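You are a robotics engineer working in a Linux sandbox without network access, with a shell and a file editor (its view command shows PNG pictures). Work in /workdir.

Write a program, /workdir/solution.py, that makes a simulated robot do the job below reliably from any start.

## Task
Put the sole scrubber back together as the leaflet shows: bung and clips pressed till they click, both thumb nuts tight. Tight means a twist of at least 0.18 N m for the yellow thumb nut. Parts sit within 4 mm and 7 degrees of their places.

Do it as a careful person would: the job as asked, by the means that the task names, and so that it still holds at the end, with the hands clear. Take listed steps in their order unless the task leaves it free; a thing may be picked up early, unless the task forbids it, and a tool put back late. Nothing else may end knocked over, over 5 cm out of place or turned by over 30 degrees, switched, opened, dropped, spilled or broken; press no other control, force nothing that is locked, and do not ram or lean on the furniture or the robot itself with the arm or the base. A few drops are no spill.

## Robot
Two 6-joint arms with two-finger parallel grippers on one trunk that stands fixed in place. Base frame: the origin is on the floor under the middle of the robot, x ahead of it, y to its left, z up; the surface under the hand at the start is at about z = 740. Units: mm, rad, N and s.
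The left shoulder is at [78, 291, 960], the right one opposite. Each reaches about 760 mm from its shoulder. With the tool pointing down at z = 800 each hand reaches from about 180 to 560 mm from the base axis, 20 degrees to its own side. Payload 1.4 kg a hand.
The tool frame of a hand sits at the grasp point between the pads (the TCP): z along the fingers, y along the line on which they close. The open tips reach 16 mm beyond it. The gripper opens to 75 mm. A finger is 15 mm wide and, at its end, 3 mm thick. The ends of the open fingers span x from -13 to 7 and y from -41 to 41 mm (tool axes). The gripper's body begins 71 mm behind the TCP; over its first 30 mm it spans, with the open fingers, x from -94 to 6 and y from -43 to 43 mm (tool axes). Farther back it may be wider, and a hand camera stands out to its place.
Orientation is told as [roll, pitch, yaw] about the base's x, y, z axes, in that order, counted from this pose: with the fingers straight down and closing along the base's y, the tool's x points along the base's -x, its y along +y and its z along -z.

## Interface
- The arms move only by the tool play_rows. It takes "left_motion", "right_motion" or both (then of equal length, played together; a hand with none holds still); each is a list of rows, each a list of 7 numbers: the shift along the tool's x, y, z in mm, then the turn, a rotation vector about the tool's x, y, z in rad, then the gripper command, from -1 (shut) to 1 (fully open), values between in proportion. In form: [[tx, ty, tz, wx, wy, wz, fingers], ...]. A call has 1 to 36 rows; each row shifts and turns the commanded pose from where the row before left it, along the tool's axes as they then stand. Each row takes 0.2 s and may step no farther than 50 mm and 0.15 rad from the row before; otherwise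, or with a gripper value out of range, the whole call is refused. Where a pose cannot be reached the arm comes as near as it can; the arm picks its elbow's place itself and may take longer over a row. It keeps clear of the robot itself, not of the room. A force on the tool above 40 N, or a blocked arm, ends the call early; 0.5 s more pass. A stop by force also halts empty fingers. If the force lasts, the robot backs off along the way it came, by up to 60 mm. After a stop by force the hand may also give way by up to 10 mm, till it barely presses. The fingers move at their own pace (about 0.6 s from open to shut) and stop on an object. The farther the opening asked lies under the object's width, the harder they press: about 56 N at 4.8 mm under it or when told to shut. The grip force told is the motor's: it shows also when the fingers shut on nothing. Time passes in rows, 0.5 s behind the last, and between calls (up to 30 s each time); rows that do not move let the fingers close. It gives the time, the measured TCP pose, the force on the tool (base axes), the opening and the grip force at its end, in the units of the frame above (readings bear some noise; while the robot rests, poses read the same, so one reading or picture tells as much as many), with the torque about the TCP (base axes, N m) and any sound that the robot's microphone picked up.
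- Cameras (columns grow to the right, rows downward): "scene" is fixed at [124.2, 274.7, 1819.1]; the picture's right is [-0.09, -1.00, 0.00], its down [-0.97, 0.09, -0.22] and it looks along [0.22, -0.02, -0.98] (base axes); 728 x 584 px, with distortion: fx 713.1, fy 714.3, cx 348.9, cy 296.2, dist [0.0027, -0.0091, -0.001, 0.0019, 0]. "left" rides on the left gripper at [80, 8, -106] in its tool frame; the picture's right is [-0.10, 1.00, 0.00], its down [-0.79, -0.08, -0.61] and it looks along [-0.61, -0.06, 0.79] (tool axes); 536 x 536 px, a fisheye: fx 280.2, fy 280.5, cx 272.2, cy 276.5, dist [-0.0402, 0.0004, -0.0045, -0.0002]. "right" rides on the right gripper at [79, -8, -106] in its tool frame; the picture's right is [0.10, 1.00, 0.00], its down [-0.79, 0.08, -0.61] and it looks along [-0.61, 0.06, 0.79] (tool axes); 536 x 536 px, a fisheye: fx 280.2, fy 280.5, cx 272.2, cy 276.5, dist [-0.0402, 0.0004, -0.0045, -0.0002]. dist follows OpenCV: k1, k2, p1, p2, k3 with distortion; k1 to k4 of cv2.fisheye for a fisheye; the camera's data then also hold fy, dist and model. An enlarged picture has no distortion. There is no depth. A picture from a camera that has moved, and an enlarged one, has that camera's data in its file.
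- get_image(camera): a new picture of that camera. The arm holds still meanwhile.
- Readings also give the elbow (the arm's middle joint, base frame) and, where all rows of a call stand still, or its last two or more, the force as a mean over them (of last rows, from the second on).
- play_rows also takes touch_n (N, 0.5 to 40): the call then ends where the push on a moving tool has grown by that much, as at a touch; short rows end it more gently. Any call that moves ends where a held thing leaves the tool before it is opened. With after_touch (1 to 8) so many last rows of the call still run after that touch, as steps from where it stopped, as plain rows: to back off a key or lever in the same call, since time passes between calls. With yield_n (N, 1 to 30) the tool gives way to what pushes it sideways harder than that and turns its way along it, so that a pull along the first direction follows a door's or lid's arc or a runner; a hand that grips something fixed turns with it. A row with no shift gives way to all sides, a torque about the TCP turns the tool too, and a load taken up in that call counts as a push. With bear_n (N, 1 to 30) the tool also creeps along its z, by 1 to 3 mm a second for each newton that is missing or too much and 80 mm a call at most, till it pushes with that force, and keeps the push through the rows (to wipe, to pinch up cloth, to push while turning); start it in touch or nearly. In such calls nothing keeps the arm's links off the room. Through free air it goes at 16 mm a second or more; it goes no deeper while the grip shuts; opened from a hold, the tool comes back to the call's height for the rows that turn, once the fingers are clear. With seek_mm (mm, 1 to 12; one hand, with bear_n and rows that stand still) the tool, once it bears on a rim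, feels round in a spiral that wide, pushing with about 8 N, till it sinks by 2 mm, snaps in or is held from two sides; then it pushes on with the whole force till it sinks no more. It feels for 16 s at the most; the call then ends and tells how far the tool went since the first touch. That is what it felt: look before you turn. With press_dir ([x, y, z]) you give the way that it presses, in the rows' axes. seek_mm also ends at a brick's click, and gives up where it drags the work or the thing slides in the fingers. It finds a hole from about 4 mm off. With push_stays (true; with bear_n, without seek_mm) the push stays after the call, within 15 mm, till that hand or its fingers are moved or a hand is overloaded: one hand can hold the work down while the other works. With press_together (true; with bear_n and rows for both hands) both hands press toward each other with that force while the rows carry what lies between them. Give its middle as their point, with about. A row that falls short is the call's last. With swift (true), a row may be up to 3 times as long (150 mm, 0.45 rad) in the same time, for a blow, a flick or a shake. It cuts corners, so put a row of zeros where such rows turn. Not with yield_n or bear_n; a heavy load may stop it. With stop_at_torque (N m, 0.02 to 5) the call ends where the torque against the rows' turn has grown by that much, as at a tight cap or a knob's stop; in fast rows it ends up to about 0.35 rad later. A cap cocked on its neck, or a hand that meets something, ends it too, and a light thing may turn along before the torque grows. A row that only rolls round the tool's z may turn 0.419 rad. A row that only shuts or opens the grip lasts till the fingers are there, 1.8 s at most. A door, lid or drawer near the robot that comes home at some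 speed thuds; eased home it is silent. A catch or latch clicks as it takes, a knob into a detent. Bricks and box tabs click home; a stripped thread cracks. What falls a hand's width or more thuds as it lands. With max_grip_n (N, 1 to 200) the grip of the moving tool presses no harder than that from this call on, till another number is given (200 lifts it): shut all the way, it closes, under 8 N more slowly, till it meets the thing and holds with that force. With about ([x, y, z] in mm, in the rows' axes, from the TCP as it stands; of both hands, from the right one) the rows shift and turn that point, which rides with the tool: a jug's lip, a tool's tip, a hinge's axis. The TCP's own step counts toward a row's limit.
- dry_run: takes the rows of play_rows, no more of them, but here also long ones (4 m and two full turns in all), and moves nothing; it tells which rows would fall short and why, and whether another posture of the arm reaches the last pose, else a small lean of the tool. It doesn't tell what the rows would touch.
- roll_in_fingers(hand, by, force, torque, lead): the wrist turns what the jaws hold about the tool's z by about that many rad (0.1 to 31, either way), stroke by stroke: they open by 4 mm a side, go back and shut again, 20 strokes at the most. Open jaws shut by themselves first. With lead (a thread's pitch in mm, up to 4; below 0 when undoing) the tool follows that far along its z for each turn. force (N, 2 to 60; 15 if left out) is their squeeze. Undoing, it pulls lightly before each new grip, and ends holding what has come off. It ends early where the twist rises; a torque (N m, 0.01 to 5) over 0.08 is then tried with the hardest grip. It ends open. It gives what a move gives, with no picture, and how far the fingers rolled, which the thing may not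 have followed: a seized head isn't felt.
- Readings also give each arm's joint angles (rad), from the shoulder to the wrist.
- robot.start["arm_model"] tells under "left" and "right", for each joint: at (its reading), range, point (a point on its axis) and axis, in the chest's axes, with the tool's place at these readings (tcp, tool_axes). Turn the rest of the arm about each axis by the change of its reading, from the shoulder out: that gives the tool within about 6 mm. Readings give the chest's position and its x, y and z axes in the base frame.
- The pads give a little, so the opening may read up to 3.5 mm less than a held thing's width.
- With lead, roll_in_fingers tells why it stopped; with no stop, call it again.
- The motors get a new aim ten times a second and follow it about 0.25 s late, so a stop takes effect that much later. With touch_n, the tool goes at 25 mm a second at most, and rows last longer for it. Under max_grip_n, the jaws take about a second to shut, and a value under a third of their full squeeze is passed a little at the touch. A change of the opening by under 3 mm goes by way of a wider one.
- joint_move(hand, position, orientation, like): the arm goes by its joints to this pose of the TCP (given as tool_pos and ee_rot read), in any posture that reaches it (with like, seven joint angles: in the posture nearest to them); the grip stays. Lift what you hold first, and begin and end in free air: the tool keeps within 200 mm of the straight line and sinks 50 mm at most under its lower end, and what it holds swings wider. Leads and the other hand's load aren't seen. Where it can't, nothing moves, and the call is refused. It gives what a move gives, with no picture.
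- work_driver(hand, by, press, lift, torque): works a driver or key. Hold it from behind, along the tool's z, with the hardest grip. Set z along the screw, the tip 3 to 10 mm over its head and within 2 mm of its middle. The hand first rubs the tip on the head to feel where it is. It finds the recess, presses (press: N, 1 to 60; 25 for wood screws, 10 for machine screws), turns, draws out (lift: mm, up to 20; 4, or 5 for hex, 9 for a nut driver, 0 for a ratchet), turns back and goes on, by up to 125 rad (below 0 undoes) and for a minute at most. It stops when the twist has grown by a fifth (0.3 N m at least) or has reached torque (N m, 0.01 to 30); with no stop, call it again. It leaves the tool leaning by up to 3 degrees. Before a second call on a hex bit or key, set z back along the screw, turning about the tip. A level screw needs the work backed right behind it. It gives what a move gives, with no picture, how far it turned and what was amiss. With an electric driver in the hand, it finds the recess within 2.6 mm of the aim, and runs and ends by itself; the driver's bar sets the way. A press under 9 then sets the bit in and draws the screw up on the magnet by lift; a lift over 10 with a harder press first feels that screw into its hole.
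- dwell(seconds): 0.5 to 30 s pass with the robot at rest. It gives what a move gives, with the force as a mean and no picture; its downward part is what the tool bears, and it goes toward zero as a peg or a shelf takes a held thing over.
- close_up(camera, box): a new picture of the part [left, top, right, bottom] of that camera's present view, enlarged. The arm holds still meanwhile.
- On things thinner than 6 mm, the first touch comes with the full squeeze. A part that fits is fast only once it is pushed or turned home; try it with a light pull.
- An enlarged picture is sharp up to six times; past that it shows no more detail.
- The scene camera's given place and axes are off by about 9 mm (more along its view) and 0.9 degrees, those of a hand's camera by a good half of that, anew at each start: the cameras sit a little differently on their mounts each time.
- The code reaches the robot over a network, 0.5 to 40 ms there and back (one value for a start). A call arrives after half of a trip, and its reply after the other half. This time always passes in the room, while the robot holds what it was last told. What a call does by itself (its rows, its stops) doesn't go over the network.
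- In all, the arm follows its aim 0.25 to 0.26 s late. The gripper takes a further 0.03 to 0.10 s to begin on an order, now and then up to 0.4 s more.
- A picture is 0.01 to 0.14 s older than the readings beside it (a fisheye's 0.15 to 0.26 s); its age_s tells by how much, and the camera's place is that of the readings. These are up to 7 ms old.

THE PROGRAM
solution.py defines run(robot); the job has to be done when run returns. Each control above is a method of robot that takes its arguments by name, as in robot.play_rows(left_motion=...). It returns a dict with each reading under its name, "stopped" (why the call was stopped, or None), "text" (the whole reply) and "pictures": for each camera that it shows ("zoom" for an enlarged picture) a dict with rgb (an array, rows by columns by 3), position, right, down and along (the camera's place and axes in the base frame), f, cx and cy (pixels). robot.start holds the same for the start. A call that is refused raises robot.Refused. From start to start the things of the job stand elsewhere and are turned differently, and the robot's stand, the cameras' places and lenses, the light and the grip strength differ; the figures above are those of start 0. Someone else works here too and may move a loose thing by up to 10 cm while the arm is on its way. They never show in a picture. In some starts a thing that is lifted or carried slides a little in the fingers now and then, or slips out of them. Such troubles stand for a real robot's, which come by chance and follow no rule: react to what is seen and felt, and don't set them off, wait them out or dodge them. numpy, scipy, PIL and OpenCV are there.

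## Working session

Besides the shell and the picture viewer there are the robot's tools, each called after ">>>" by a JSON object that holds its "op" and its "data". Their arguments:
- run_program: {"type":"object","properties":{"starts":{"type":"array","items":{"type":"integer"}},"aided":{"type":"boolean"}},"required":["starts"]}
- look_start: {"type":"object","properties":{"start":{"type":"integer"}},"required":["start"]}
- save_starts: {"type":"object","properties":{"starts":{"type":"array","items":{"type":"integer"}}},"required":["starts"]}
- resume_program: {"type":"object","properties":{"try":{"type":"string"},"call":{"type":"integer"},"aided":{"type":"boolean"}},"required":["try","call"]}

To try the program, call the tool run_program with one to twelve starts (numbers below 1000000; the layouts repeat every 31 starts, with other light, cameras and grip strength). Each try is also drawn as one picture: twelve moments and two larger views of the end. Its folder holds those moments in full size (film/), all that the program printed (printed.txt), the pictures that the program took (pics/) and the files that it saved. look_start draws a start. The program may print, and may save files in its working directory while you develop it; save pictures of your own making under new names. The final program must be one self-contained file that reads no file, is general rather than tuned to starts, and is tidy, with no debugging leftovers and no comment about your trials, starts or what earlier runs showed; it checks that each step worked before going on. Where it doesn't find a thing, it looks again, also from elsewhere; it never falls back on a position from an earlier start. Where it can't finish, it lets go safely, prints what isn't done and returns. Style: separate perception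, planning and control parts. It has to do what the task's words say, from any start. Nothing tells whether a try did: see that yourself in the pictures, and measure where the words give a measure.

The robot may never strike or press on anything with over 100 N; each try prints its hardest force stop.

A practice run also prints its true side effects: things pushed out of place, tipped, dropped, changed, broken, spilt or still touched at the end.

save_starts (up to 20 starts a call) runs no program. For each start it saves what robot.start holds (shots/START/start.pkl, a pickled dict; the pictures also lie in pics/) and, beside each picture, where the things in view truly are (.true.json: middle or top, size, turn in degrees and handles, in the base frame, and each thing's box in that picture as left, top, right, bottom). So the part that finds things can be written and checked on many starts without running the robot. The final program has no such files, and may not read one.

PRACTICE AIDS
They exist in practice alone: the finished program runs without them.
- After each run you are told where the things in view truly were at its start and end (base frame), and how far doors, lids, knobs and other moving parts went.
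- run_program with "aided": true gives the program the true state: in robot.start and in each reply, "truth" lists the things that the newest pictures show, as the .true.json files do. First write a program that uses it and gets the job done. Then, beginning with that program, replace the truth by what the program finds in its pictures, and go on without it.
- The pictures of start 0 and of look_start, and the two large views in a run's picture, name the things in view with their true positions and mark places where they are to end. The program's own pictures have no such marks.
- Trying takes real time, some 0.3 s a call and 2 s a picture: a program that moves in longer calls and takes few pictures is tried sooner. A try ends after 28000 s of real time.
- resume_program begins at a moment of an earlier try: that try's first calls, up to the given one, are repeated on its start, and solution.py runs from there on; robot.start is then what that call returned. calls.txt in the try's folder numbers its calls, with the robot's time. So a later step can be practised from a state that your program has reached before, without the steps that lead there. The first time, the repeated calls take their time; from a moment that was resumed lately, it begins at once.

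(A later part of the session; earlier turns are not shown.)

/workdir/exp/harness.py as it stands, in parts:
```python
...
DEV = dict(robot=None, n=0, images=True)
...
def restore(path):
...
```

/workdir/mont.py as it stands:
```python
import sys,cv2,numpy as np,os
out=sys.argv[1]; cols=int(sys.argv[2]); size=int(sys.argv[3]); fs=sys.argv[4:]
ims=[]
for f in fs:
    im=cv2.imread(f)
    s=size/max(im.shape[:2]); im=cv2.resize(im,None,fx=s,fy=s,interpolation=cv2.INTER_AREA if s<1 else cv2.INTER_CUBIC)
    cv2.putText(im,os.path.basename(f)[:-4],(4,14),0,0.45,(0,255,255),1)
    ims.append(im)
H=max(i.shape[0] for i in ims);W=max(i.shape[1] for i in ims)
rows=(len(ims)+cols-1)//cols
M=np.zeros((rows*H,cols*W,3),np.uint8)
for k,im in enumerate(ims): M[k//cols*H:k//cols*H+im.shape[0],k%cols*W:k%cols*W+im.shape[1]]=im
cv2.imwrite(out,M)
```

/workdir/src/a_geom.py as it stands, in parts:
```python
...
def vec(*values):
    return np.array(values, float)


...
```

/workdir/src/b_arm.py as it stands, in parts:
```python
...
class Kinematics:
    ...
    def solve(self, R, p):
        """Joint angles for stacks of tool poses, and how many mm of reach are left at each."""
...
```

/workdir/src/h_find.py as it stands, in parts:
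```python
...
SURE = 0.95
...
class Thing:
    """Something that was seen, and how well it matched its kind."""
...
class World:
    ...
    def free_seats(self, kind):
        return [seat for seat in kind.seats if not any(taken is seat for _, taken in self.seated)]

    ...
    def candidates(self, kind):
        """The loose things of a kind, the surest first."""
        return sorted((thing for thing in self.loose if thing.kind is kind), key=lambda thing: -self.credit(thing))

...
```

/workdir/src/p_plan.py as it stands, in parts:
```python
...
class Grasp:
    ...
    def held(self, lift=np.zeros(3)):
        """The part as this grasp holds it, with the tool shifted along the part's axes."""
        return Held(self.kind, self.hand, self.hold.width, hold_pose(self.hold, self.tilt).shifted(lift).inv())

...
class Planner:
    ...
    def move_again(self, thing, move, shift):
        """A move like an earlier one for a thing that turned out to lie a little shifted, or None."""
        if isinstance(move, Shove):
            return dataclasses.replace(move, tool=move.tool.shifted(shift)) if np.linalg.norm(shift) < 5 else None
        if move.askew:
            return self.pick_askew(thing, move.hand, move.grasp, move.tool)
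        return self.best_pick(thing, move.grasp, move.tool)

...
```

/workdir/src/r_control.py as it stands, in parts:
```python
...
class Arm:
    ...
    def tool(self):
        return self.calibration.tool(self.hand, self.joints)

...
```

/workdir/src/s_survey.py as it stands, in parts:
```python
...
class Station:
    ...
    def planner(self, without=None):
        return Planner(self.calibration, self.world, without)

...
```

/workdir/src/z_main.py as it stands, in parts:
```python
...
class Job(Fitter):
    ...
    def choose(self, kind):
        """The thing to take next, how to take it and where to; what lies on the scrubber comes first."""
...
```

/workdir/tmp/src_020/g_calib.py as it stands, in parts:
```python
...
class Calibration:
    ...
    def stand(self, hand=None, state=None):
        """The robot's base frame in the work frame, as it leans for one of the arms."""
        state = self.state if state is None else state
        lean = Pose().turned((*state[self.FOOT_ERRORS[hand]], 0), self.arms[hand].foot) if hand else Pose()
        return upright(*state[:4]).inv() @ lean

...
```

```bash
cd /workdir && cat src/p_plan.py
```

```text
# =============================================================================
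# Planning
# =============================================================================

TILTS = np.radians(np.arange(-45, 76, 7.5))
STEEP_TILTS = np.radians([-45, -37.5, -30, -22.5, 45, 52.5, 60])
LANDING_LEANS = np.radians([0, 7, 14])
TIP_CORNERS = np.array([(7, 0, 16), (-6, 0, 16), (-20, 0, 0)], float)
GAPS = ((10.0, 0.0), (6.0, 0.3), (3.5, 0.9))
RELEASE_GAP = 3.5
LEAST_SLACK, SAFE_SLACK, LEAST_ROOM = 1.5, 5.0, 0.2
STOPOVER_HEIGHT = 30.0
SHOVE_REACH, SHOVE_GAP = 240.0, 4.0
SHOVERS = np.array([(0, 0), (18, 0), (45, -1), (45, 1), (75, -1), (75, 1)])
AWKWARD, RISKY, DETOUR, DEAD_END, IMPOSSIBLE = 2.5, 3.5, 4.0, 15.0, 20.0
STROKE_STEP, STROKE_STEPS, STROKE_OPENING = math.radians(7.5), 16, 41.0
CLEAR_SIGHT = unit(vec(-0.3, 0, 1))


@functools.lru_cache(maxsize=None)
def gripper_skin(hand, opening):
    """Points all over the gripper, and the room in mm that each should keep."""
    fingers = [solid.skin(5 if solid.middle[2] > -13 else 9) for solid in finger_solids(opening)]
    rest = [solid.skin(15) for solid in palm_solids(opening) + LEFT_CAMERA + [ROLL_MOTOR]]
    points = np.vstack(fingers + rest) * (1, 1 if hand == "left" else -1, 1)
    return points, np.clip(2.5 + 0.1 * (16 - points[:, 2]), 2.5, 12), len(rest[-1])


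def hold_pose(hold, tilt):
    """The tool's pose in a part's frame when it holds the part with a tilt."""
    tool = tool_pose(np.zeros(3), hold.yaw, tilt)
    tool = tool.shifted(-tool(PAD))
    return tool.shifted(UP * (hold.tips - tool(TIP_CORNERS)[:, 2].min() if tool.R[2, 2] < 0 else np.mean(hold.height)))


def backed_off(tool):
    return tool.shifted(-45 * tool.R[:, 2])


@dataclass
class Held:
    """A part in a hand, with its pose in the tool's frame."""
    kind: Kind
    hand: str
    width: float
    grip: Pose

    def tool_for(self, pose, height=0.0):
        return pose.shifted(UP * height) @ self.grip.inv()

    def leaning(self, pose, angle):
        """A pose on the table, tipped about the line on which the fingers close so that the hand is less steep."""
        axes = self.tool_for(pose).R
        tipped = turn(axes[:, 1] * math.copysign(angle, -axes[2, 0])) @ pose.R
        return self.kind.resting(tipped, *pose(self.kind.middle)[:2], TABLE)


@dataclass
class Grasp:
    """A hand, a hold and a tilt for a kind of part."""
    kind: Kind
    hand: str
    hold: Hold
    tilt: float

    @property
    def cost(self):
        return self.hold.cost + 0.8 * abs(self.tilt - 0.25)

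    def held(self, lift=np.zeros(3)):
        """The part as this grasp holds it, with the tool shifted along the part's axes."""
        return Held(self.kind, self.hand, self.hold.width, hold_pose(self.hold, self.tilt).shifted(lift).inv())

    def taking(self, pose):
        """The part as this grasp would take it from a pose, with the tips kept off the ground; None if that can't be."""
        tool = self.held().tool_for(pose)
        if tool.R[2, 2] > -0.45 or abs(tool.R[2, 1]) > (0.6 if self.kind is ROLLER else 0.3):
            return None
        return self.held(pose.R[2] * max(pose(self.kind.corners)[:, 2].min() + 3 - tool(TIP_CORNERS)[:, 2].min(), 0))


def grasps_of(kind, quarters=0, steep=STEEP_TILTS):
    """The grasps for a standing part, or those that can turn it back by a quarter if it has tumbled by some."""
    tilts = steep - np.sign(steep) * quarters * math.pi / 2 if quarters else TILTS
    ways = itertools.product(HANDS, [hold for hold in kind.holds if hold.tips is not None], tilts)
    return sorted((Grasp(kind, *way) for way in ways), key=lambda grasp: grasp.cost)


@dataclass
class Move:
    """How a hand goes to a thing: its pose and opening there, and the shifts that it comes by and goes by."""
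    hand: str
    tool: Pose
    opening: float
    way_in: list
    way_out: list
    cost: float

    @property
    def start(self):
        return self.tool.shifted(self.way_in[-1])

    def along(self, way):
        return [self.tool.shifted(shift) for shift in way]


@dataclass
class Pick(Move):
    """A move that takes a thing. One that is `askew` has a hold instead of a grasp, and the fingers turn the thing into line."""
    grasp: object
    held: Held

    @property
    def askew(self):
        return isinstance(self.grasp, Hold)


@dataclass
class Shove(Move):
    """A move that pushes a thing along the table by a shift."""
    shift: np.ndarray


def bite(points):
    """How deep points in the tool's frame lie within the outline of the pads."""
    x, z = points[..., 0], points[..., 2]
    return np.min([16 - z, z + 19, 7 - x, 0.745 * (x + 6) - 0.667 * (z - 16)], axis=0)


def skewed_grips(kind, hold, settings):
    """Tool poses in a part's frame, as stacks of turns and places, and what each costs for being skew or shallow.

    A setting tells which of the part's alike turns is meant, the swivel, incline and tilt of the tool, and the place
    of its pad's middle: across the hold's face, along the closing line, and in height.
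    """
    frames = np.array(kind.alike)[settings[:, 0].astype(int)] @ turn_z(hold.yaw)
    turns = Rotation.from_euler("ZXY", settings[:, 1:4]).as_matrix() @ TOOL_DOWN
    places = settings[:, 4:7] - turns @ PAD
    face = grid(np.linspace(*hold.across, 9), [-hold.width / 2, hold.width / 2], np.linspace(*hold.height, 9))
    depth = bite((face - places[:, None]) @ turns).reshape(-1, 9, 2, 9).max(axis=(1, 3)).min(axis=1)
    skew = np.linalg.norm(settings[:, 1:3] * kind.telling[[2, 0]] * (1, 1.6), axis=1)
    cost = hold.cost + 2.5 * skew ** 2 + np.clip(1.6 - depth / 4.5, 0, 1) + 0.03 * np.abs(settings[:, 5])
    return frames @ turns, np.einsum("nij,nj->ni", frames, places), np.where(depth > 3, cost, np.inf)


@functools.lru_cache(maxsize=None)
def finger_ends(opening):
    """Points along the edges of the fingers' ends, in rows from the tips on."""
    rows = np.array([[(x, side * (opening / 2 + y), z) for side in (-1, 1) for x in (7, (7 + back) / 2, back) for y in faces]
                     for z, back, *faces in FINGER[:3]])
    return np.vstack([np.linspace(rows[0], rows[1], 6), np.linspace(rows[1], rows[2], 4)[1:]]).reshape(-1, 3)


def shoving(thing, turns, ways, settings):
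    """Places of the tool just behind a thing, for stacks of its turns and of ways to push; how high on the thing the
    fingers then bear, and how far they can be trusted to push it before it slips off them.

    A setting tells which of the SHOVERS is meant (opening and finger), its offset across the way, and its height.
    """
    skin = thing.pose(thing.kind.skin) - thing.middle
    level, frames = skin[:, 2].min(), np.stack([ways, np.cross(UP, ways), np.broadcast_to(UP, ways.shape)], axis=2)
    radius = np.max(-ways @ skin[skin[:, 2] > level + 3].T, axis=1)[:, None, None]
    shover, turns = settings[:, 0].astype(int), np.swapaxes(turns, 1, 2) @ frames
    ends = np.float32([finger_ends(opening) for opening in SHOVERS[:, 0]])[shover] @ np.float32(turns)
    tips = np.column_stack([np.zeros(len(ways)), SHOVERS[shover].prod(axis=1) / 2, np.full(len(ways), 14)])
    across = np.einsum("ni,ni->n", tips, turns[..., 1]) + settings[:, 1]
    rise = settings[:, 2] - ends[..., 2].min(axis=1)
    inside = radius ** 2 - (ends[:, None, :, 1] - across[:, None, None] - vec([0], [-5], [5])) ** 2
    bears = (inside > 0) & (ends[:, None, :, 2] + rise[:, None, None] < np.ptp(skin[:, 2]) - 1)
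    fronts = np.where(bears, ends[:, None, :, 0] + np.sqrt(np.abs(inside)), -1e3)
    height, fronts = ends[np.arange(len(ends)), fronts[:, 0].argmax(axis=1), 2] + rise, fronts.max(axis=2)
    hollow = np.where(fronts[:, 0] > -1e3, fronts[:, 1:].min(axis=1) - fronts[:, 0], -1e3)
    places = np.einsum("nij,nj->ni", frames, np.column_stack([-fronts[:, 0] - SHOVE_GAP, -across, level + rise]))
    return thing.middle + places, height, 60 * np.exp(0.8 * np.minimum(hollow, 2))


def evolved(rate, bounds, broods=1):
    """The possible settings that were bred for low cost, each with its cost. A bound is lowest, highest and scatter."""
    (low, high, scatter), random = np.transpose(bounds), np.random.default_rng(0)
    kept = random.uniform(low, high, (broods, 40000, len(low)))
    kept, costs = np.vstack(kept), np.concatenate([rate(settings) for settings in kept])
    for share in (1.5, 1, 1, 1, 0.7, 0.7, 0.5, 0.5, 0.3, 0):
        best = np.argsort(costs)[:40]
        kept, costs = kept[best], costs[best]
        if costs[0] > IMPOSSIBLE + 8 + 12 * share or not share:
            break
        settings = np.repeat(kept[:15], 30, axis=0)
        settings = np.clip(settings + share * random.normal(0, scatter, settings.shape), low, high)
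        kept, costs = np.vstack([kept, settings]), np.append(costs, rate(settings))
    return [(setting, cost) for setting, cost in zip(kept, costs) if cost < IMPOSSIBLE]


class Planner:
    """Chooses grips and paths that the arms reach and that keep clear of all that is known."""

    def __init__(self, calibration, world, without=None, besides=()):
        self.calibration, self.world = calibration, world
        placed = [*world.obstacles(without), (TRUNK, calibration.stand()), *((thing.kind.body, thing.pose) for thing in besides)]
        self.solids = [solid.placed(pose) for solids, pose in placed for solid in solids]

    def distance(self, points, enough, table=TABLE - 2):
        """Each point's distance from the table and the obstacles, as far as it is below `enough`."""
        flat = points.reshape(-1, 3).astype(np.float32)
        columns = np.ascontiguousarray(flat.T)
        distance = np.minimum(columns[2] - table, enough)
        for solid in self.solids:
            low, high = solid.corners.min(axis=0) - enough, solid.corners.max(axis=0) + enough
            near = np.nonzero((columns[2] < high[2]) & (columns[0] > low[0]) & (columns[0] < high[0])
                              & (columns[1] > low[1]) & (columns[1] < high[1]))[0]
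            distance[near] = np.minimum(distance[near], solid.depth(flat[near]))
        return distance.reshape(points.shape[:-1])

    def clearance(self, hand, tools, joints, opening, load=None, least=0.0):
        """The share of the wanted room that the gripper and its load keep at each tool pose, 1 being all of it."""
        skin, wanted, motor = gripper_skin(hand, round(opening))
        points = np.repeat(skin[None], len(tools), axis=0)
        unroll = Rotation.from_rotvec(joints[:, 5:] * UP * self.calibration.arms[hand].roll_sense).as_matrix()
        points[:, -motor:] = (points[:, -motor:] - ROLL_AXIS) @ unroll + ROLL_AXIS
        if load is not None:
            points = np.concatenate([points, np.repeat(load[None], len(tools), axis=0)], axis=1)
            wanted = np.concatenate([wanted, np.full(len(load), 2.0)])
        points = points @ np.array([tool.R.T for tool in tools]) + np.array([tool.p for tool in tools])[:, None]
        wanted = np.maximum(wanted, least)
        return np.minimum((self.distance(points, wanted.max()) / wanted).min(axis=1), 1)

    def costs(self, hand, chains, opening, graded=False):
        """What it costs to pass through each chain of tool poses, for want of reach and room.

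        A chain that is impossible costs inf or, if `graded`, IMPOSSIBLE and the more the farther it is off.
        """
        joints, slack = self.calibration.solve(hand, [tool for chain in chains for tool in chain])
        joints, slack = joints.reshape(len(chains), -1, 6), slack.reshape(len(chains), -1).min(axis=1)
        across, down = np.array([chain[0].R[2, 1:] for chain in chains]).T
        room = np.where((slack > (-40 if graded else LEAST_SLACK)) & (down < -0.3), 1.0, -9.0)
        for stage in range(joints.shape[1]):
            alive = np.nonzero(room > (-3 if graded else LEAST_ROOM))[0]
            if len(alive):
                tools = [chains[index][stage] for index in alive]
                room[alive] = np.minimum(room[alive], self.clearance(hand, tools, joints[alive, stage], opening))
        costs = 3 * (1 - room) + np.maximum(1 - slack / 30, 0) + 2 * np.maximum(1 - slack / 7, 0)
        costs += 0.05 * np.abs(joints[:, 0, 5]) + 0.1 * np.abs(joints[:, 0, 4] - math.pi / 2) + 0.6 * np.abs(across)
        for tried in self.world.in_vain:
            gaps = np.array([(np.linalg.norm(chain[0].p - tried.p) / 50, np.linalg.norm(chain[0].R - tried.R) / 0.3) for chain in chains])
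            costs += np.exp(-np.sum(gaps ** 2, axis=1))
        return costs + np.where((room > LEAST_ROOM) & (slack > LEAST_SLACK), 0, IMPOSSIBLE if graded else np.inf)

    def best_pick(self, thing, grasp, near=None):
        """The cheapest way to take a thing with a grasp, or None."""
        top, parts = thing.pose(thing.kind.corners)[:, 2].max(), [thing.pose @ Pose(R) for R in thing.kind.alike]
        ways = [(held, held.tool_for(part)) for part, held in zip(parts, map(grasp.taking, parts)) if held]
        best = None
        for gap, gap_cost in GAPS if ways else ():
            opening = min(grasp.hold.width + 2 * gap, WIDE_OPEN)
            picks = []
            for held, tool in ways:
                rise = max(top - tool(TIP_CORNERS)[:, 2].min() + 10, 32)
                cost = gap_cost + grasp.cost + (3 * near.gap(tool)[1] if near else 0)
                for slant, extra in ((UP, 0), (tool.R[:, 2] / tool.R[2, 2], 0.3)):
                    way = [UP * 12, UP * 12 + slant * rise]
                    picks.append(Pick(grasp.hand, tool, opening, way, way, cost + extra, grasp, held))
            chains = [pick.along([0, pick.way_in[1] / 2, pick.way_in[1]]) for pick in picks]
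            for pick, cost in zip(picks, self.costs(grasp.hand, chains, opening)):
                pick.cost += cost
            for pick in sorted(picks, key=lambda pick: pick.cost):
                if pick.cost >= (best.cost if best else np.inf):
                    break
                if self.lifts_freely(thing, pick):
                    best = pick
            if best and best.cost < grasp.cost + 0.5:
                break
        return best

    def lifts_freely(self, thing, pick):
        """Whether the palm spares the thing, and the thing comes out without brushing anything."""
        skin = thing.pose(thing.kind.skin)
        in_tool = pick.tool.inv()(skin)
        if min(solid.depth(in_tool).min() for solid in palm_solids(round(pick.opening))) < 6:
            return False
        distance = self.distance(np.stack([skin + shift for shift in np.linspace(*pick.way_out, 3)]), 4.0)
        return distance[1:].min() >= min(distance[0].min() - 0.5, 3.0)

    def pick_askew(self, thing, hand, hold, near=None):
        """The cheapest way to get any grip on a thing by a hold, or None."""
        kind, top = thing.kind, thing.pose(thing.kind.corners)[:, 2].max()
        around = Planner(self.calibration, self.world, thing, [thing])
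        openings = sorted({min(hold.width + 2 * gap, WIDE_OPEN) for gap in (3.5, 6, 10, 18)})

        def pick_of(tool, setting):
< truncated lines 291-403 >
...Pose(R[index], p[index]), opening, [slant * 12, slant * 35], way_out, 0.0, shift)
            return R, p, np.where((trusted > 18) & (R[:, 2, 2] < -0.3), costs, np.inf), shove_of

        def rate(hand, settings):
            R, p, costs, shove_of = shoves_of(settings)
            return self.thinned_costs(around, hand, R, p, costs, functools.partial(shove_of, hand))

        bounds = [(-math.pi, math.pi, 0.1), (-1.1, 1.1, 0.07), (-1.2, 1.2, 0.07), (0, len(SHOVERS) - 0.01, 0.3), (-7, 7, 1),
                  (4, 13, 1), (-math.pi, math.pi, 0.1), (20, 160, 20), *[(-0.6, 0.6, 0.15)] * 2]
        found = [dataclasses.replace(shoves_of(setting[None])[3](hand, 0), cost=cost) for hand in HANDS
                 for setting, cost in evolved(functools.partial(rate, hand), bounds, 4)[:1]]
        return min(found, key=lambda shove: shove.cost, default=None)

    def lowering_costs(self, held, poses, height):
        """What it costs to lower a held part from a height into each of some poses, and to let it go."""
        chains = [[held.tool_for(pose, z) for z in np.linspace(0, height, 2 + int(height / 35))] for pose in poses]
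        level = [abs(chain[0].R[2, 1]) < 0.6 for chain in chains]
        return np.where(level, self.costs(held.hand, chains, held.width + 2 * RELEASE_GAP), np.inf)

    def best_place(self, held, seat, near=None):
        """The cheapest turn of a seat for a held part, and its cost."""
        turned = [seat @ Pose(R) for R in held.kind.alike]
        costs = self.lowering_costs(held, turned, hover_height(held.kind, seat))
        costs += [0.5 * near.gap(held.tool_for(pose))[1] if near else 0 for pose in turned]
        return turned[costs.argmin()], costs.min()

    def choose(self, thing, seats):
        """The cheapest way on for a thing: its cost, a Move, and for a Pick one of the seats or else a stopover."""
        picks, best = [], (np.inf, None, None)
        for grasp in grasps_of(thing.kind, thing.kind.tumbled(thing.pose)):
            pick = self.best_pick(thing, grasp) if grasp.cost < best[0] else None
            picks += [pick] if pick else []
            for seat in seats if pick and pick.cost < best[0] else ():
                best = min(best, (pick.cost + self.best_place(pick.held, seat)[1], pick, seat), key=cost_of)
        picks = best_few(picks, lambda pick: (pick.cost, pick.grasp))
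        if not picks or picks[0].cost > AWKWARD:
            holds = {hold.width: hold for hold in thing.kind.holds[::-1]}.values()
            picks += filter(None, (self.pick_askew(thing, hand, hold) for hand in HANDS for hold in holds))
            picks.sort(key=lambda pick: pick.cost)
        if picks and best[0] > picks[0].cost + 2:
            cost, index, pose = self.best_stopover([(pick.cost, pick.held) for pick in picks], seats)
            best = min(best, (cost + 1, picks[index], pose), key=cost_of)
        shove = self.best_shove(thing) if not picks or picks[0].cost > RISKY else None
        return (shove.cost + 2, shove, None) if shove and shove.cost + 2 < best[0] else best

    def landing_costs(self, held, poses):
        """What it costs, for each of the LANDING_LEANS, to set a held part down so that it falls into each of some poses."""
        return np.array([6 * lean + self.lowering_costs(held, [held.leaning(pose, lean) for pose in poses], STOPOVER_HEIGHT)
                         for lean in LANDING_LEANS])

    def best_landing(self, held, pose):
        """The pose in which to let a part go so that it comes to rest in another, or None."""
        costs = self.landing_costs(held, [pose])
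        return held.leaning(pose, LANDING_LEANS[costs.argmin()]) if costs.min() < np.inf else None

    def onward_grips(self, kind, seats):
        """For each of a part's rests, the ways to take it from there toward one of some seats, each with its cost."""
        options = [(grasp.cost + min(self.best_place(grasp.held(), seat)[1] for seat in seats), grasp) for grasp in grasps_of(kind)]
        grips = [[(cost, grasp.held()) for cost, grasp in best_few(options, lambda pair: pair) if cost < np.inf]]
        for rest in map(Pose, kind.rests[1:]):
            grasps = grasps_of(kind, kind.tumbled(rest), STEEP_TILTS[[2, 5]])
            cost = min(map(cost_of, grips[0]), default=DEAD_END) + DETOUR * kind.tumbled(rest)
            grips.append([(cost, held) for grasp in grasps for flip in TWO_WAYS if (held := grasp.taking(rest @ Pose(flip)))])
        return grips

    def best_stopover(self, ways, seats):
        """Where on the table a part is best set down, to be gripped anew for one of some seats.

        It can be held in several `ways`, each with its cost. Gives the cost, the way's index and the part's pose.
        """
        kind, least = ways[0][1].kind, ways[0][0]
        best = np.inf, 0, None
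        for rest, onward in zip(kind.rests, self.onward_grips(kind, seats)):
            good_enough = least + min(map(cost_of, onward), default=DEAD_END) + 0.8 + 1.5 * kind.tumbled(Pose(rest))
            for x, y, _ in self.free_spots(kind, [held.hand for _, held in ways[:1] + onward[:1]]):
                poses = [kind.resting(yaw @ rest @ flip, x, y, TABLE) for flip in TWO_WAYS for yaw in ROUND]
                down = np.array([cost + self.landing_costs(held, poses).min(axis=0) for cost, held in ways])
                down += self.crowding(kind, poses)
                if down.min() >= best[0]:
                    continue
                up = np.full(len(poses), DEAD_END + least + poses[0].lean)
                for cost, held in onward:
                    up = np.minimum(up, cost + self.lowering_costs(held, poses, STOPOVER_HEIGHT + 15))
                up = up.min() if kind.alike is ROUND and abs(rest[2, 2]) > 0.5 else np.minimum(up, np.roll(up, len(ROUND)))
                way, index = np.unravel_index((down + up).argmin(), down.shape)
                best = min(best, ((down + up).min(), way, poses[index]), key=cost_of)
                if best[0] < good_enough:
                    return best
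            if best[0] < DEAD_END + least:
                break
        return best

    def crowding(self, kind, poses):
        """What it costs that a part in each of some poses comes near to other things or to the table's edge."""
        skins = np.array([pose(kind.skin[::3]) for pose in poses])
        room = self.distance(skins, 20, -np.inf).min(axis=1)
        return np.where((room > 6) & on_table(skins).all(axis=1), 1 - room / 20, np.inf)

    def free_spots(self, kind, hands):
        """Places on the table with room for a part, those in easy reach of some hands first."""
        spots = grid(*(np.arange(*span, 30) for span in TABLE_TOP), [TABLE + 4])
        room = max(np.median(kind.shape.high - kind.shape.low) / 2 + 10, 42)
        spots = spots[on_table(spots, room - 5) & (self.distance(spots, room, -np.inf) >= room)]
        feet = [self.calibration.stand()(self.calibration.arms[hand].foot) for hand in hands]
        awkward = sum((np.linalg.norm((spots - foot)[:, :2], axis=1) - 400) ** 2 for foot in feet)
        return spots[np.argsort(awkward)[:40]]

    def best_stroke(self, seat):
        """The cheapest long clockwise stroke round a seated nut: its cost, the hand, and the tool's poses."""
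        best = np.inf, None, None
        for grasp in grasps_of(NUT):
            if grasp.cost > best[0]:
                break
            tools = [grasp.held().tool_for(seat @ Pose(turn_z(-angle))) for angle in np.arange(0, 6.28, STROKE_STEP)]
            along = self.costs(grasp.hand, [[tool, tool.shifted(UP * 4)] for tool in tools], STROKE_OPENING)
            worst = self.costs(grasp.hand, [[backed_off(tool)] for tool in tools], STROKE_OPENING)
            for count in range(1, STROKE_STEPS + 2):
                worst = np.maximum(worst, np.roll(along, 1 - count))
                first = worst.argmin()
                cost = grasp.cost + worst[first] + 2.5 * (STROKE_STEPS + 1) / count
                best = min(best, (cost, grasp.hand, (2 * tools)[first:first + count]), key=cost_of) if count > 4 else best
        return best

    def free_ones(self, hand, tools, room):
        """Yields those of some tool poses that the arm reaches and that keep so much room."""
        joints, slack = self.calibration.solve(hand, tools)
        for tool, angles in itertools.compress(zip(tools, joints), slack > 2 * SAFE_SLACK):
            if self.clearance(hand, [tool], angles[None], WIDE_OPEN, least=room)[0] >= 1:
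                yield tool

    def share_in_sight(self, eye, points):
        """The share of some points that no obstacle hides from an eye."""
        spokes = points - eye
        return np.mean(cast(self.solids, eye, unit(spokes))[0] > np.linalg.norm(spokes, axis=1) - 2)

    def lookout(self, hand, target, sights=(), earlier=()):
        """The cost and the tool pose for a camera to look down on a target and see some points, unlike some earlier eyes."""
        toward = target - self.calibration.stand()(self.calibration.arms[hand].foot)
        bearing = turn_z(math.atan2(toward[1], toward[0]))
        slants = grid((-0.9, -0.65, -0.45, -0.3, -0.15, 0, 0.2), (-0.6, -0.3, 0, 0.3, 0.6), [1])
        eyes = (target + vec(240, 280, 330, 400, 500)[:, None, None] * unit(slants) @ bearing.T).reshape(-1, 3)
        distances, sight_lines = np.linalg.norm(target - eyes, axis=1), unit(target - eyes)
        eye_costs = np.abs(distances - 280) / 250 + np.abs(np.arccos(-sight_lines[:, 2]) - 0.15)
        eye_costs += sum(np.maximum(1 - np.linalg.norm(eyes - other, axis=1) / 100, 0) for other in earlier)
        eye_costs += [5 * (1 - self.share_in_sight(eye, sights)) if len(sights) else 0 for eye in eyes]
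        angles = grid((0, -0.3, -0.6, -0.9), both_ways(2, 0.4), np.arange(-0.6, 0.5, 0.2))
        turns = bearing @ Rotation.from_euler("YZY", angles).as_matrix() @ TOOL_DOWN
        seen = sight_lines @ turns
        costs = eye_costs + 1.5 * np.arccos(np.minimum(seen @ CLEAR_SIGHT, 1)) + np.abs(angles) @ vec([0.4], [0.2], [0])
        places = eyes - (turns @ self.calibration.mounts[hand].p)[:, None]
        costs[(seen[..., 0] < -0.38 * seen[..., 2]) | (seen @ self.calibration.mounts[hand].R[:, 2] < 0.68)] = np.inf
        costs[places[..., 2] < STUD_TOP + 45] = np.inf
        order = np.argsort(costs, axis=None)[:np.isfinite(costs).sum()]
        options = {Pose(turns[i], places[i, j]): costs[i, j] for i, j in zip(*np.unravel_index(order, costs.shape))}
        tool = next(self.free_ones(hand, list(options), 45), None)
        return options.get(tool, np.inf), tool

    def chance_of_finding(self, places, last_seen):
        """How likely a missing thing is at each of some places: most where it was last seen or nothing was ever seen."""
        feet = [self.calibration.stand()(arm.foot) for arm in self.calibration.arms.values()]
        remote = np.min([np.linalg.norm((places - foot)[..., :2], axis=-1) for foot in feet], axis=0)
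        chance = (1 + 5.0 * self.world.unseen) * np.clip((780 - remote) / 100, 0, 1) * np.exp(-(places[..., 0] / 400) ** 2)
        if last_seen is not None:
            chance += 20 * np.exp(-np.sum((places - last_seen)[..., :2] ** 2, axis=-1) / 110 ** 2)
        return chance * (self.distance(places + 5 * UP, 9, -np.inf) > 8) * (places[..., 1] < 200)

    def parkings(self, hand):
        """Yields tool poses that leave the table to the other arm, the best first."""
        foot = self.calibration.arms[hand].foot
        spots = grid(np.arange(0.3, 2.2, 0.2), (190, 235, 300), (950, 1015, 1090))
        spots = spots[np.argsort(np.abs(spots - (1.1, 235, 1015)) @ (1, 0.004, 0.004))] * (np.sign(foot[1]), 1, 1)
        tools = [self.calibration.stand() @ tool_pose((*(foot + turn_z(bearing)[:, 0] * radius)[:2], height), bearing)
                 for bearing, radius, height in spots]
        for room in (70, 35, 15):
            yield from itertools.islice(self.free_ones(hand, tools, room), 0, 12, 4)

    def route(self, hand, start, goal, opening, load=None):
        """Joint angles to pass through from one set to another, or None if no way is clear."""
        def room_at(joints):
            clear = self.clearance(hand, [self.calibration.tool(hand, angles) for angles in joints], joints, opening, load, 14)
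            return np.minimum(clear, self.calibration.arms[hand].room(joints) / SAFE_SLACK)

        at_ends = room_at(np.array([start, goal])) - 0.05
        first, last = (self.raised(hand, self.calibration.tool(hand, joints)) for joints in (start, goal))
        ways = [[start, *way, goal] for way in ([], *zip(first + last), *itertools.product(first, last))]
        rooms, best, best_room = {}, None, min(at_ends[0], 0)
        for way in sorted(ways, key=lambda way: sum(map(joint_gap, way, way[1:]))):
            room = 1.0
            for a, b in zip(way, way[1:]):
                key = a.tobytes(), b.tobytes()
                if key not in rooms and room > best_room:
                    rooms[key] = room_at(np.linspace(a, b, math.ceil(joint_gap(a, b) / 18) + 2)).min()
                room = min(room, rooms.get(key, -np.inf))
            if room > best_room:
                best, best_room = way[1:], room
            if room >= at_ends.min():
                break
        note("route", hand, best and len(best), round(best_room, 2), at_ends)  #DEV
        return best

    def raised(self, hand, tool):
        """Joint angles that hold the tool high over the table, some of them nearer to the arm's foot."""
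        inward = unit((self.calibration.stand()(self.calibration.arms[hand].foot) - tool.p) * (1, 1, 0))
        found = []
        for height in (z for z in (30, 75, 120, 165, 215) if z > min(tool.p[2] - 20, 150)):
            pulls = [tool.shifted(UP * (height - tool.p[2]) + inward * pull) for pull in (0, 25, 50, 90, 140, 200, -50, -100)]
            joints, slack = self.calibration.solve(hand, pulls)
            found += list(joints[slack > SAFE_SLACK][:5:2])
        return found


def cost_of(option):
    return option[0]


def best_few(options, cost_and_grasp):
    """The cheapest option for each hand, hold and rough tilt, the cheapest first."""
    kept = {}
    for option in sorted(options, key=lambda option: cost_and_grasp(option)[0]):
        grasp = cost_and_grasp(option)[1]
        kept.setdefault((grasp.hand, grasp.hold, grasp.tilt // 0.39), option)
    return list(kept.values())[:6]


def next_tap(kind, landings):
    """The likeliest offset of an opening from its expected place, after a part has missed it at some offsets."""
    offsets = level_shifts(6, 0.25)
    chance = 1 / (1 + np.sum(offsets ** 2, axis=1) / 6) ** 2
    for landing in landings:
        chance *= 1 - 0.92 * np.exp(-0.7 * np.sum(((offsets - landing)[:, :2] / kind.play) ** 2, axis=1) ** 2)
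    return offsets[chance.argmax()]


def hover_height(kind, seat):
    """How far above its seat a part waits before it goes in."""
    return max(kind.entry, -seat.p[2] + 5) + 16
```

```bash
cd /workdir && sed -n 285,408p src/p_plan.py; ls runs/023_start203/ck runs/023_start203/dbg | tail -30; free -m; cat dev.py | head -80
```

```text
        """The cheapest way to get any grip on a thing by a hold, or None."""
        kind, top = thing.kind, thing.pose(thing.kind.corners)[:, 2].max()
        around = Planner(self.calibration, self.world, thing, [thing])
        openings = sorted({min(hold.width + 2 * gap, WIDE_OPEN) for gap in (3.5, 6, 10, 18)})

        def pick_of(tool, setting):
            slant = tool.R @ (math.sin(setting[8]), 0, -math.cos(setting[8]))
            length = np.clip((top + 10 - tool(TIP_CORNERS)[:, 2].min()) / max(slant[2], 0.1), 40, 60)
            return Pick(hand, tool, openings[int(setting[7])], [slant * 12, slant * length], [], 0.0, hold, None)

        def rate(settings):
            R, p, costs = skewed_grips(kind, hold, settings)
            R, p = thing.pose.R @ R, thing.pose(p)
            costs += 4 / (np.take(openings, settings[:, 7].astype(int)) - hold.width - 2 * np.abs(settings[:, 5])).clip(1, 20)
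            costs += 3 * np.linalg.norm(R - near.R, axis=(1, 2)) if near else 0
            costs[(R[:, 2, 2] > -0.3) | (np.abs(R[:, 2, 1]) > (0.95 if kind is ROLLER else 0.5))] = np.inf
            return self.thinned_costs(around, hand, R, p, costs, lambda index: pick_of(Pose(R[index], p[index]), settings[index]))

        bounds = [(0, len(kind.alike) - 0.01, 0), (-0.6, 0.6, 0.07), (-0.5, 0.5, 0.07), (-math.pi, math.pi, 0.07),
                  (hold.across[0] - 8, hold.across[1] + 8, 2), (-6, 6, 1.5), (hold.height[0] - 4, hold.height[1] + 8, 2),
                  (0, len(openings) - 0.01, 0.4), (-0.9, 0.9, 0.15)]
        for setting, cost in evolved(rate, bounds):
            (R,), (p,), _ = skewed_grips(kind, hold, setting[None])
            pick = pick_of(thing.pose @ Pose(R, p), setting)
            (R,), (p,), _ = skewed_grips(kind, hold, setting[None, :7] * (0, 0, 0, 1, 1, 0, 1))
            upward = Pose(min(kind.alike, key=lambda alike: round(alike[:, 2] @ R[:, 2], 2)))
            pick.held, pick.cost = Held(kind, hand, hold.width, Pose(R, p).inv() @ upward), cost
            if self.with_way_out(thing, pick):
                return pick
        return None

    def thinned_costs(self, around, hand, R, p, costs, move_of):
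        """Adds the graded costs of the moves to many tool poses; the less promising ones are dropped early, at inf.

        The ways in are judged by the planner `around`, which also knows the thing that they lead to.
        """
        alive = np.nonzero(np.isfinite(costs))[0]
        if len(alive):
            slack = self.calibration.solve(hand, list(map(Pose, R[alive], p[alive])))[1]
            alive = alive[np.argsort(np.maximum(4 - slack, 0), kind="stable")[:min((slack > -25).sum(), 2000)]]
        moves, worst = {index: move_of(index) for index in alive}, np.zeros(len(costs))
        stages = ((around, lambda move: [0], 2000), (around, lambda move: np.linspace(*move.way_in, 3), 200),
                  (self, lambda move: move.way_out or [0], 150))
        for planner, way_of, count in stages:
            alive = alive[np.argsort((costs + worst)[alive])[:count]]
            for opening in {moves[index].opening for index in alive}:
                group = [index for index in alive if moves[index].opening == opening]
                chains = [moves[index].along(way_of(moves[index])) for index in group]
                worst[group] = np.maximum(worst[group], planner.costs(hand, chains, opening, True))
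        return np.where(np.isin(np.arange(len(costs)), alive), costs + worst, np.inf)

    def with_way_out(self, thing, pick):
        """A pick with the straightest way up that frees the thing, or None."""
        inward = unit((self.calibration.stand()(self.calibration.arms[pick.hand].foot) - pick.tool.p) * (1, 1, 0))
        for slant in (UP, UP + 0.15 * inward, UP + 0.4 * inward, pick.way_in[0] / pick.way_in[0][2]):
            pick.way_out = [slant * 12, slant * 45]
            chain = pick.along(np.linspace(*pick.way_out, 3))
            if self.costs(pick.hand, [chain], pick.held.width)[0] < np.inf and self.lifts_freely(thing, pick):
                return pick
        return None

    def move_again(self, thing, move, shift):
        """A move like an earlier one for a thing that turned out to lie a little shifted, or None."""
        if isinstance(move, Shove):
            return dataclasses.replace(move, tool=move.tool.shifted(shift)) if np.linalg.norm(shift) < 5 else None
        if move.askew:
            return self.pick_askew(thing, move.hand, move.grasp, move.tool)
        return self.best_pick(thing, move.grasp, move.tool)

    def release_opening(self, held, tool):
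        """How wide the fingers should open to leave a part: as wide as there is room for."""
        chain = [tool, tool.shifted(UP * 15), tool.shifted(UP * 30)]
        openings = [(min(held.width + 2 * gap, WIDE_OPEN), cost) for gap, cost in GAPS]
        return min((cost + self.costs(held.hand, [chain], opening, True)[0], opening) for opening, cost in openings)[1]

    def awkwardness(self, kind, pose):
        """What the best plain grip on an upright part would cost."""
        costs = []
        for grasp in (grasp for grasp in grasps_of(kind) if grasp.tilt in TILTS[::2]):
            tools = [grasp.held().tool_for(pose @ Pose(R)) for R in kind.alike[::2 if kind.alike is ROUND else 1]]
            chains = [[tool, tool.shifted(45 * UP)] for tool in tools]
            costs.append(grasp.cost + self.costs(grasp.hand, chains, grasp.hold.width + 12).min())
        return min(costs)

    def slides_freely(self, thing, shifts):
        """Whether a thing can slide by each of some shifts without meeting anything or falling."""
        skin, ends = thing.pose(thing.kind.skin[::3]), thing.middle + shifts
        room = np.array([self.distance(skin + share * shifts[:, None], 8, -np.inf).min(axis=1) for share in np.linspace(0, 1, 17)])
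        level = self.world.level_at(ends) > self.world.level_at(thing.middle) - 10
        return (room.min(axis=0) >= min(room[0, 0] - 0.5, 5)) & on_table(ends, thing.kind.shape.size / 2 + 10) & level

    def shove_outlook(self, thing, shifts):
        """How far from an easy grip a thing would be after each of some shifts; inf where it is blocked or no nearer."""
        kind, goals = thing.kind, level_shifts(SHOVE_REACH, 30)
        pose = kind.resting(turn_z(thing.pose.yaw), *thing.middle[:2], self.world.level_at(thing.middle))
        goals = goals[self.slides_freely(thing, goals)]
        costs = np.array([self.awkwardness(kind, pose.shifted(goal)) for goal in goals])
        outlook = np.min(costs + np.linalg.norm(shifts[:, None] - goals, axis=2) / 50, axis=1, initial=np.inf)
        gains = (outlook < outlook[len(shifts) // 2] - 0.25) & self.slides_freely(thing, shifts)
        return np.where(gains, outlook + np.linalg.norm(shifts, axis=1) / 120, np.inf)

    def best_shove(self, thing):
        """The cheapest way to push a thing to where it is easier to take, or None."""
        ends = KDTree(level_shifts(160, 8))
        outlook, around = self.shove_outlook(thing, ends.data), Planner(self.calibration, self.world, thing, [thing])

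        def shoves_of(settings):
            """A setting: the tool's yaw, incline and tilt, what `shoving` takes, bearing and length, and the way in."""
            R = Rotation.from_euler("ZXY", settings[:, :3]).as_matrix() @ TOOL_DOWN
            ways = Rotation.from_rotvec(settings[:, 6:7] * UP).as_matrix()[:, :, 0]
            p, height, trusted = shoving(thing, R, ways, settings[:, 3:6])
            shifts = ways * np.minimum(settings[:, 7], trusted)[:, None]
            costs = outlook[ends.query(shifts)[1]] + height / 15 + 20 / np.maximum(trusted, 1)

            def shove_of(hand, index):
                slant, shift = vec(*settings[index, 8:], 1), shifts[index]
                way_out = [*np.linspace(0, shift + SHOVE_GAP * ways[index], 6)[1:], shift, shift + slant * 15, shift + slant * 35]
                opening = SHOVERS[int(settings[index, 3]), 0]
                return Shove(hand, Pose(R[index], p[index]), opening, [slant * 12, slant * 35], way_out, 0.0, shift)
            return R, p, np.where((trusted > 18) & (R[:, 2, 2] < -0.3), costs, np.inf), shove_of

        def rate(hand, settings):
            R, p, costs, shove_of = shoves_of(settings)
            return self.thinned_costs(around, hand, R, p, costs, functools.partial(shove_of, hand))
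042_004_base.jpg
042_005_base.jpg
042_006_base.jpg
042_007_base.jpg
042_008_base.jpg
042_009_base.jpg
042_010_base.jpg
042_011_base.jpg
042_012_base.jpg
042_013_base.jpg
042_014_base.jpg
043_015_world.jpg
046_016_base.jpg
047_017_rest.jpg
061_018_base.jpg
062_019_held.jpg
076_020_base.jpg
077_021_rest.jpg
093_022_base.jpg
094_023_held.jpg
114_024_base.jpg
115_025_done.jpg
118_026_base.jpg
119_027_rest.jpg
139_028_base.jpg
140_029_held.jpg
160_030_base.jpg
161_031_done.jpg
164_032_base.jpg
165_033_rest.jpg
               total        used        free      shared  buff/cache   available
Mem:            3984         363        3013          13         847        3620
Swap:              0           0           0
import sys,json,glob,pickle,os
sys.path.insert(0,'/workdir/src')
for f in sorted(glob.glob('/workdir/src/[a-x]_*.py')): exec(compile(open(f).read(),f,'exec'))
exec(compile(open('/workdir/src/z_main.py').read(),'/workdir/src/z_main.py','exec'))
np.set_printoptions(precision=2,suppress=True,linewidth=170)
def loadpic(f):
    d=json.load(open(f[:-4]+'.json')); d['rgb']=cv2.imread(f)[:,:,::-1]; return d
def loadview(f): return View(loadpic(f))
def loadstart(s): return pickle.load(open(f'/workdir/shots/{s}/start.pkl','rb'))
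def truth(s):
    seen={}
    for f in glob.glob(f'/workdir/shots/{s%31}/pics/*.true.json'):
        for t in json.load(open(f))['things']: seen[(t['name'],tuple(t['centre']))]=t
    return list(seen.values())
def montage(ims,cols,out,size=None):
    if size: ims=[cv2.resize(i,None,fx=size/max(i.shape[:2]),fy=size/max(i.shape[:2]),interpolation=cv2.INTER_AREA) for i in ims]
    H=max(i.shape[0] for i in ims);W=max(i.shape[1] for i in ims)
    rows=(len(ims)+cols-1)//cols
    M=np.zeros((rows*H,cols*W,3),np.uint8)
    for k,im in enumerate(ims): M[k//cols*H:k//cols*H+im.shape[0],k%cols*W:k%cols*W+im.shape[1]]=im
    cv2.imwrite(out,M[:,:,::-1])
exec(compile(open('/workdir/exp/harness.py').read(),'/workdir/exp/harness.py','exec'))
class Replay:
    """Serves a try's recorded replies in order."""
    class Refused(Exception): pass
    def __init__(s,run,calls=0):
        D=pickle.load(open(f'/workdir/runs/{run}/log.pkl','rb')); s.start=D['start']; s.log={c:(n,kw,r) for c,n,kw,r in D['log']}; s.calls=calls; DEV['robot']=s
    def reply(s,c):
        r=s.log[c][2]; return {**r,'pictures':{k:{**p,'rgb':cv2.imdecode(p['rgb'],1)} for k,p in r['pictures'].items()}}
    def __getattr__(s,name):
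        def call(**kw):
            s.calls+=1; assert s.log[s.calls][0]==name,(s.calls,name,s.log[s.calls][0]); return s.reply(s.calls)
        return call
class Dropper(Job): pass
```

View /workdir/runs/023_start203/film.png

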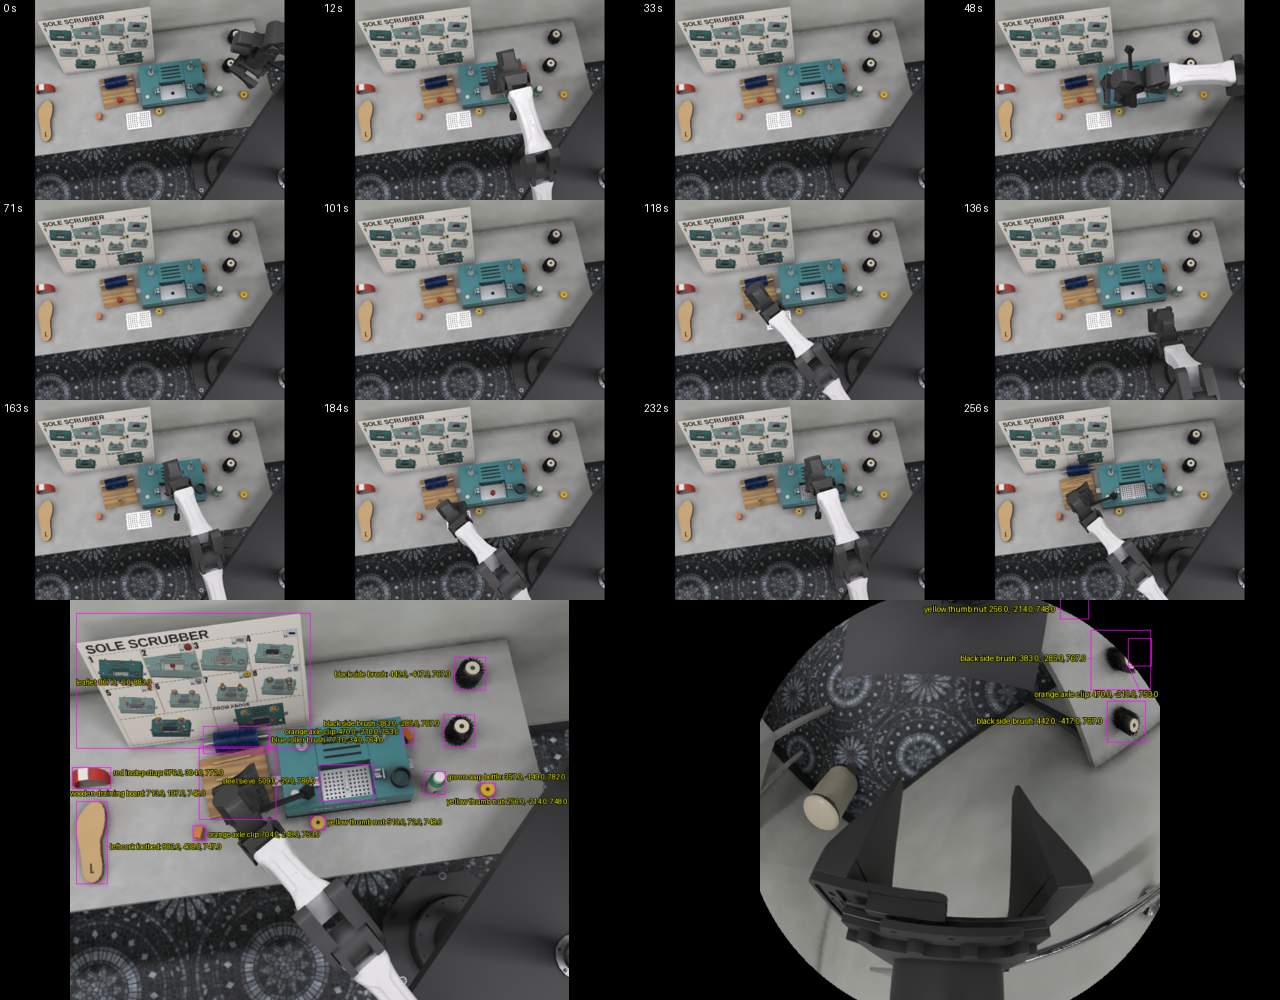

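```bash
cd /workdir && cat > t97.py <<'E'
from dev import *
import resource,time
class R: calls=0
DEV['robot']=R()
def note(*a): print(*a)
job,rem=restore('runs/023_start203/ck/161_step.pkl')
print(os.listdir('runs/023_start203/ck')[-3:])
shot,more=restore('runs/023_start203/ck/165_shot_rest.pkl')
w=job.world
th=w.candidates(ROLLER)[0]
print(th.middle, more['fit'].p, more['guess'].p, math.degrees(th.pose.yaw), math.degrees(more['fit'].yaw))
S=job.calibration.stand()
print('true start',S(vec(740,85,771)),'end',S(vec(773,34,764)))
def mem(): return resource.getrusage(resource.RUSAGE_SELF).ru_maxrss/1e3
print(mem())
t=time.time(); c,pick,goal=job.planner(th).choose(th,w.free_seats(ROLLER)); print(c,time.time()-t,mem(), pick.hand,pick.opening,pick.held.width,pick.tool.p,pick.tool.R, pick.way_in)
th2=Thing(ROLLER,more['fit'],SURE); w.loose.remove(th); w.loose.append(th2)
p2=job.planner(th2).move_again(th2,pick,th2.middle-th.middle); print(p2.cost,p2.opening,p2.tool.p,p2.tool.R,p2.way_in, job.calibration.solve('left',[p2.tool])[1])
w.in_vain.append(p2.tool)
t=time.time(); c,pick,goal=job.planner(th2).choose(th2,w.free_seats(ROLLER)); print(c,time.time()-t,mem(), type(pick))
E
python3 t97.py; sed -n 160,182p runs/023_start203/calls.txt; python3 mont.py tmp/m.jpg 2 600 runs/023_start203/dbg/164_032_base.jpg runs/023_start203/dbg/165_033_rest.jpg
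```

```text
['062_shot_held.pkl', '115_shot_done.pkl', '047_shot_rest.pkl']
[-247.05   55.88  -48.9 ] [-254.31   52.94  -46.69] [-253.22   52.8   -48.9 ] 4.870141258611998 6.960900799083899
true start [-242.87   41.65  -39.58] end [-230.37  101.09  -46.58]
96.964
4.4671998463578175 20.895297288894653 752.364 left 44 8 [-176.59   58.89  -39.2 ] [[ 0.97  0.22 -0.14]
 [ 0.25 -0.59  0.77]
 [ 0.08 -0.78 -0.62]] [array([-6.53, -8.82,  4.86]), array([-32.64, -44.11,  24.28])]
3.120154814401404 44 [-182.6    58.19  -38.53] [[ 0.96  0.21 -0.18]
 [ 0.27 -0.57  0.78]
 [ 0.06 -0.8  -0.6 ]] [array([-3.19, -9.81,  6.12]), array([-15.96, -49.07,  30.61])] [11.91]
4.9559248780507374 26.628636598587036 759.42 <class 'dev.Pick'>
160 213.4 s get_image
161 213.6 s close_up
162 231.8 s dry_run
163 236.9 s play_rows
164 237.0 s get_image
165 237.7 s close_up
166 244.7 s dry_run
167 246.8 s play_rows
168 246.8 s dry_run
169 247.8 s play_rows
170 247.8 s dry_run
171 248.7 s play_rows
172 248.8 s dry_run
173 250.1 s play_rows
174 250.1 s dry_run
175 251.0 s play_rows
176 251.1 s dry_run
177 252.0 s play_rows
178 252.9 s play_rows
179 253.0 s dry_run
180 254.1 s play_rows
181 254.1 s dry_run
182 256.4 s play_rows
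```

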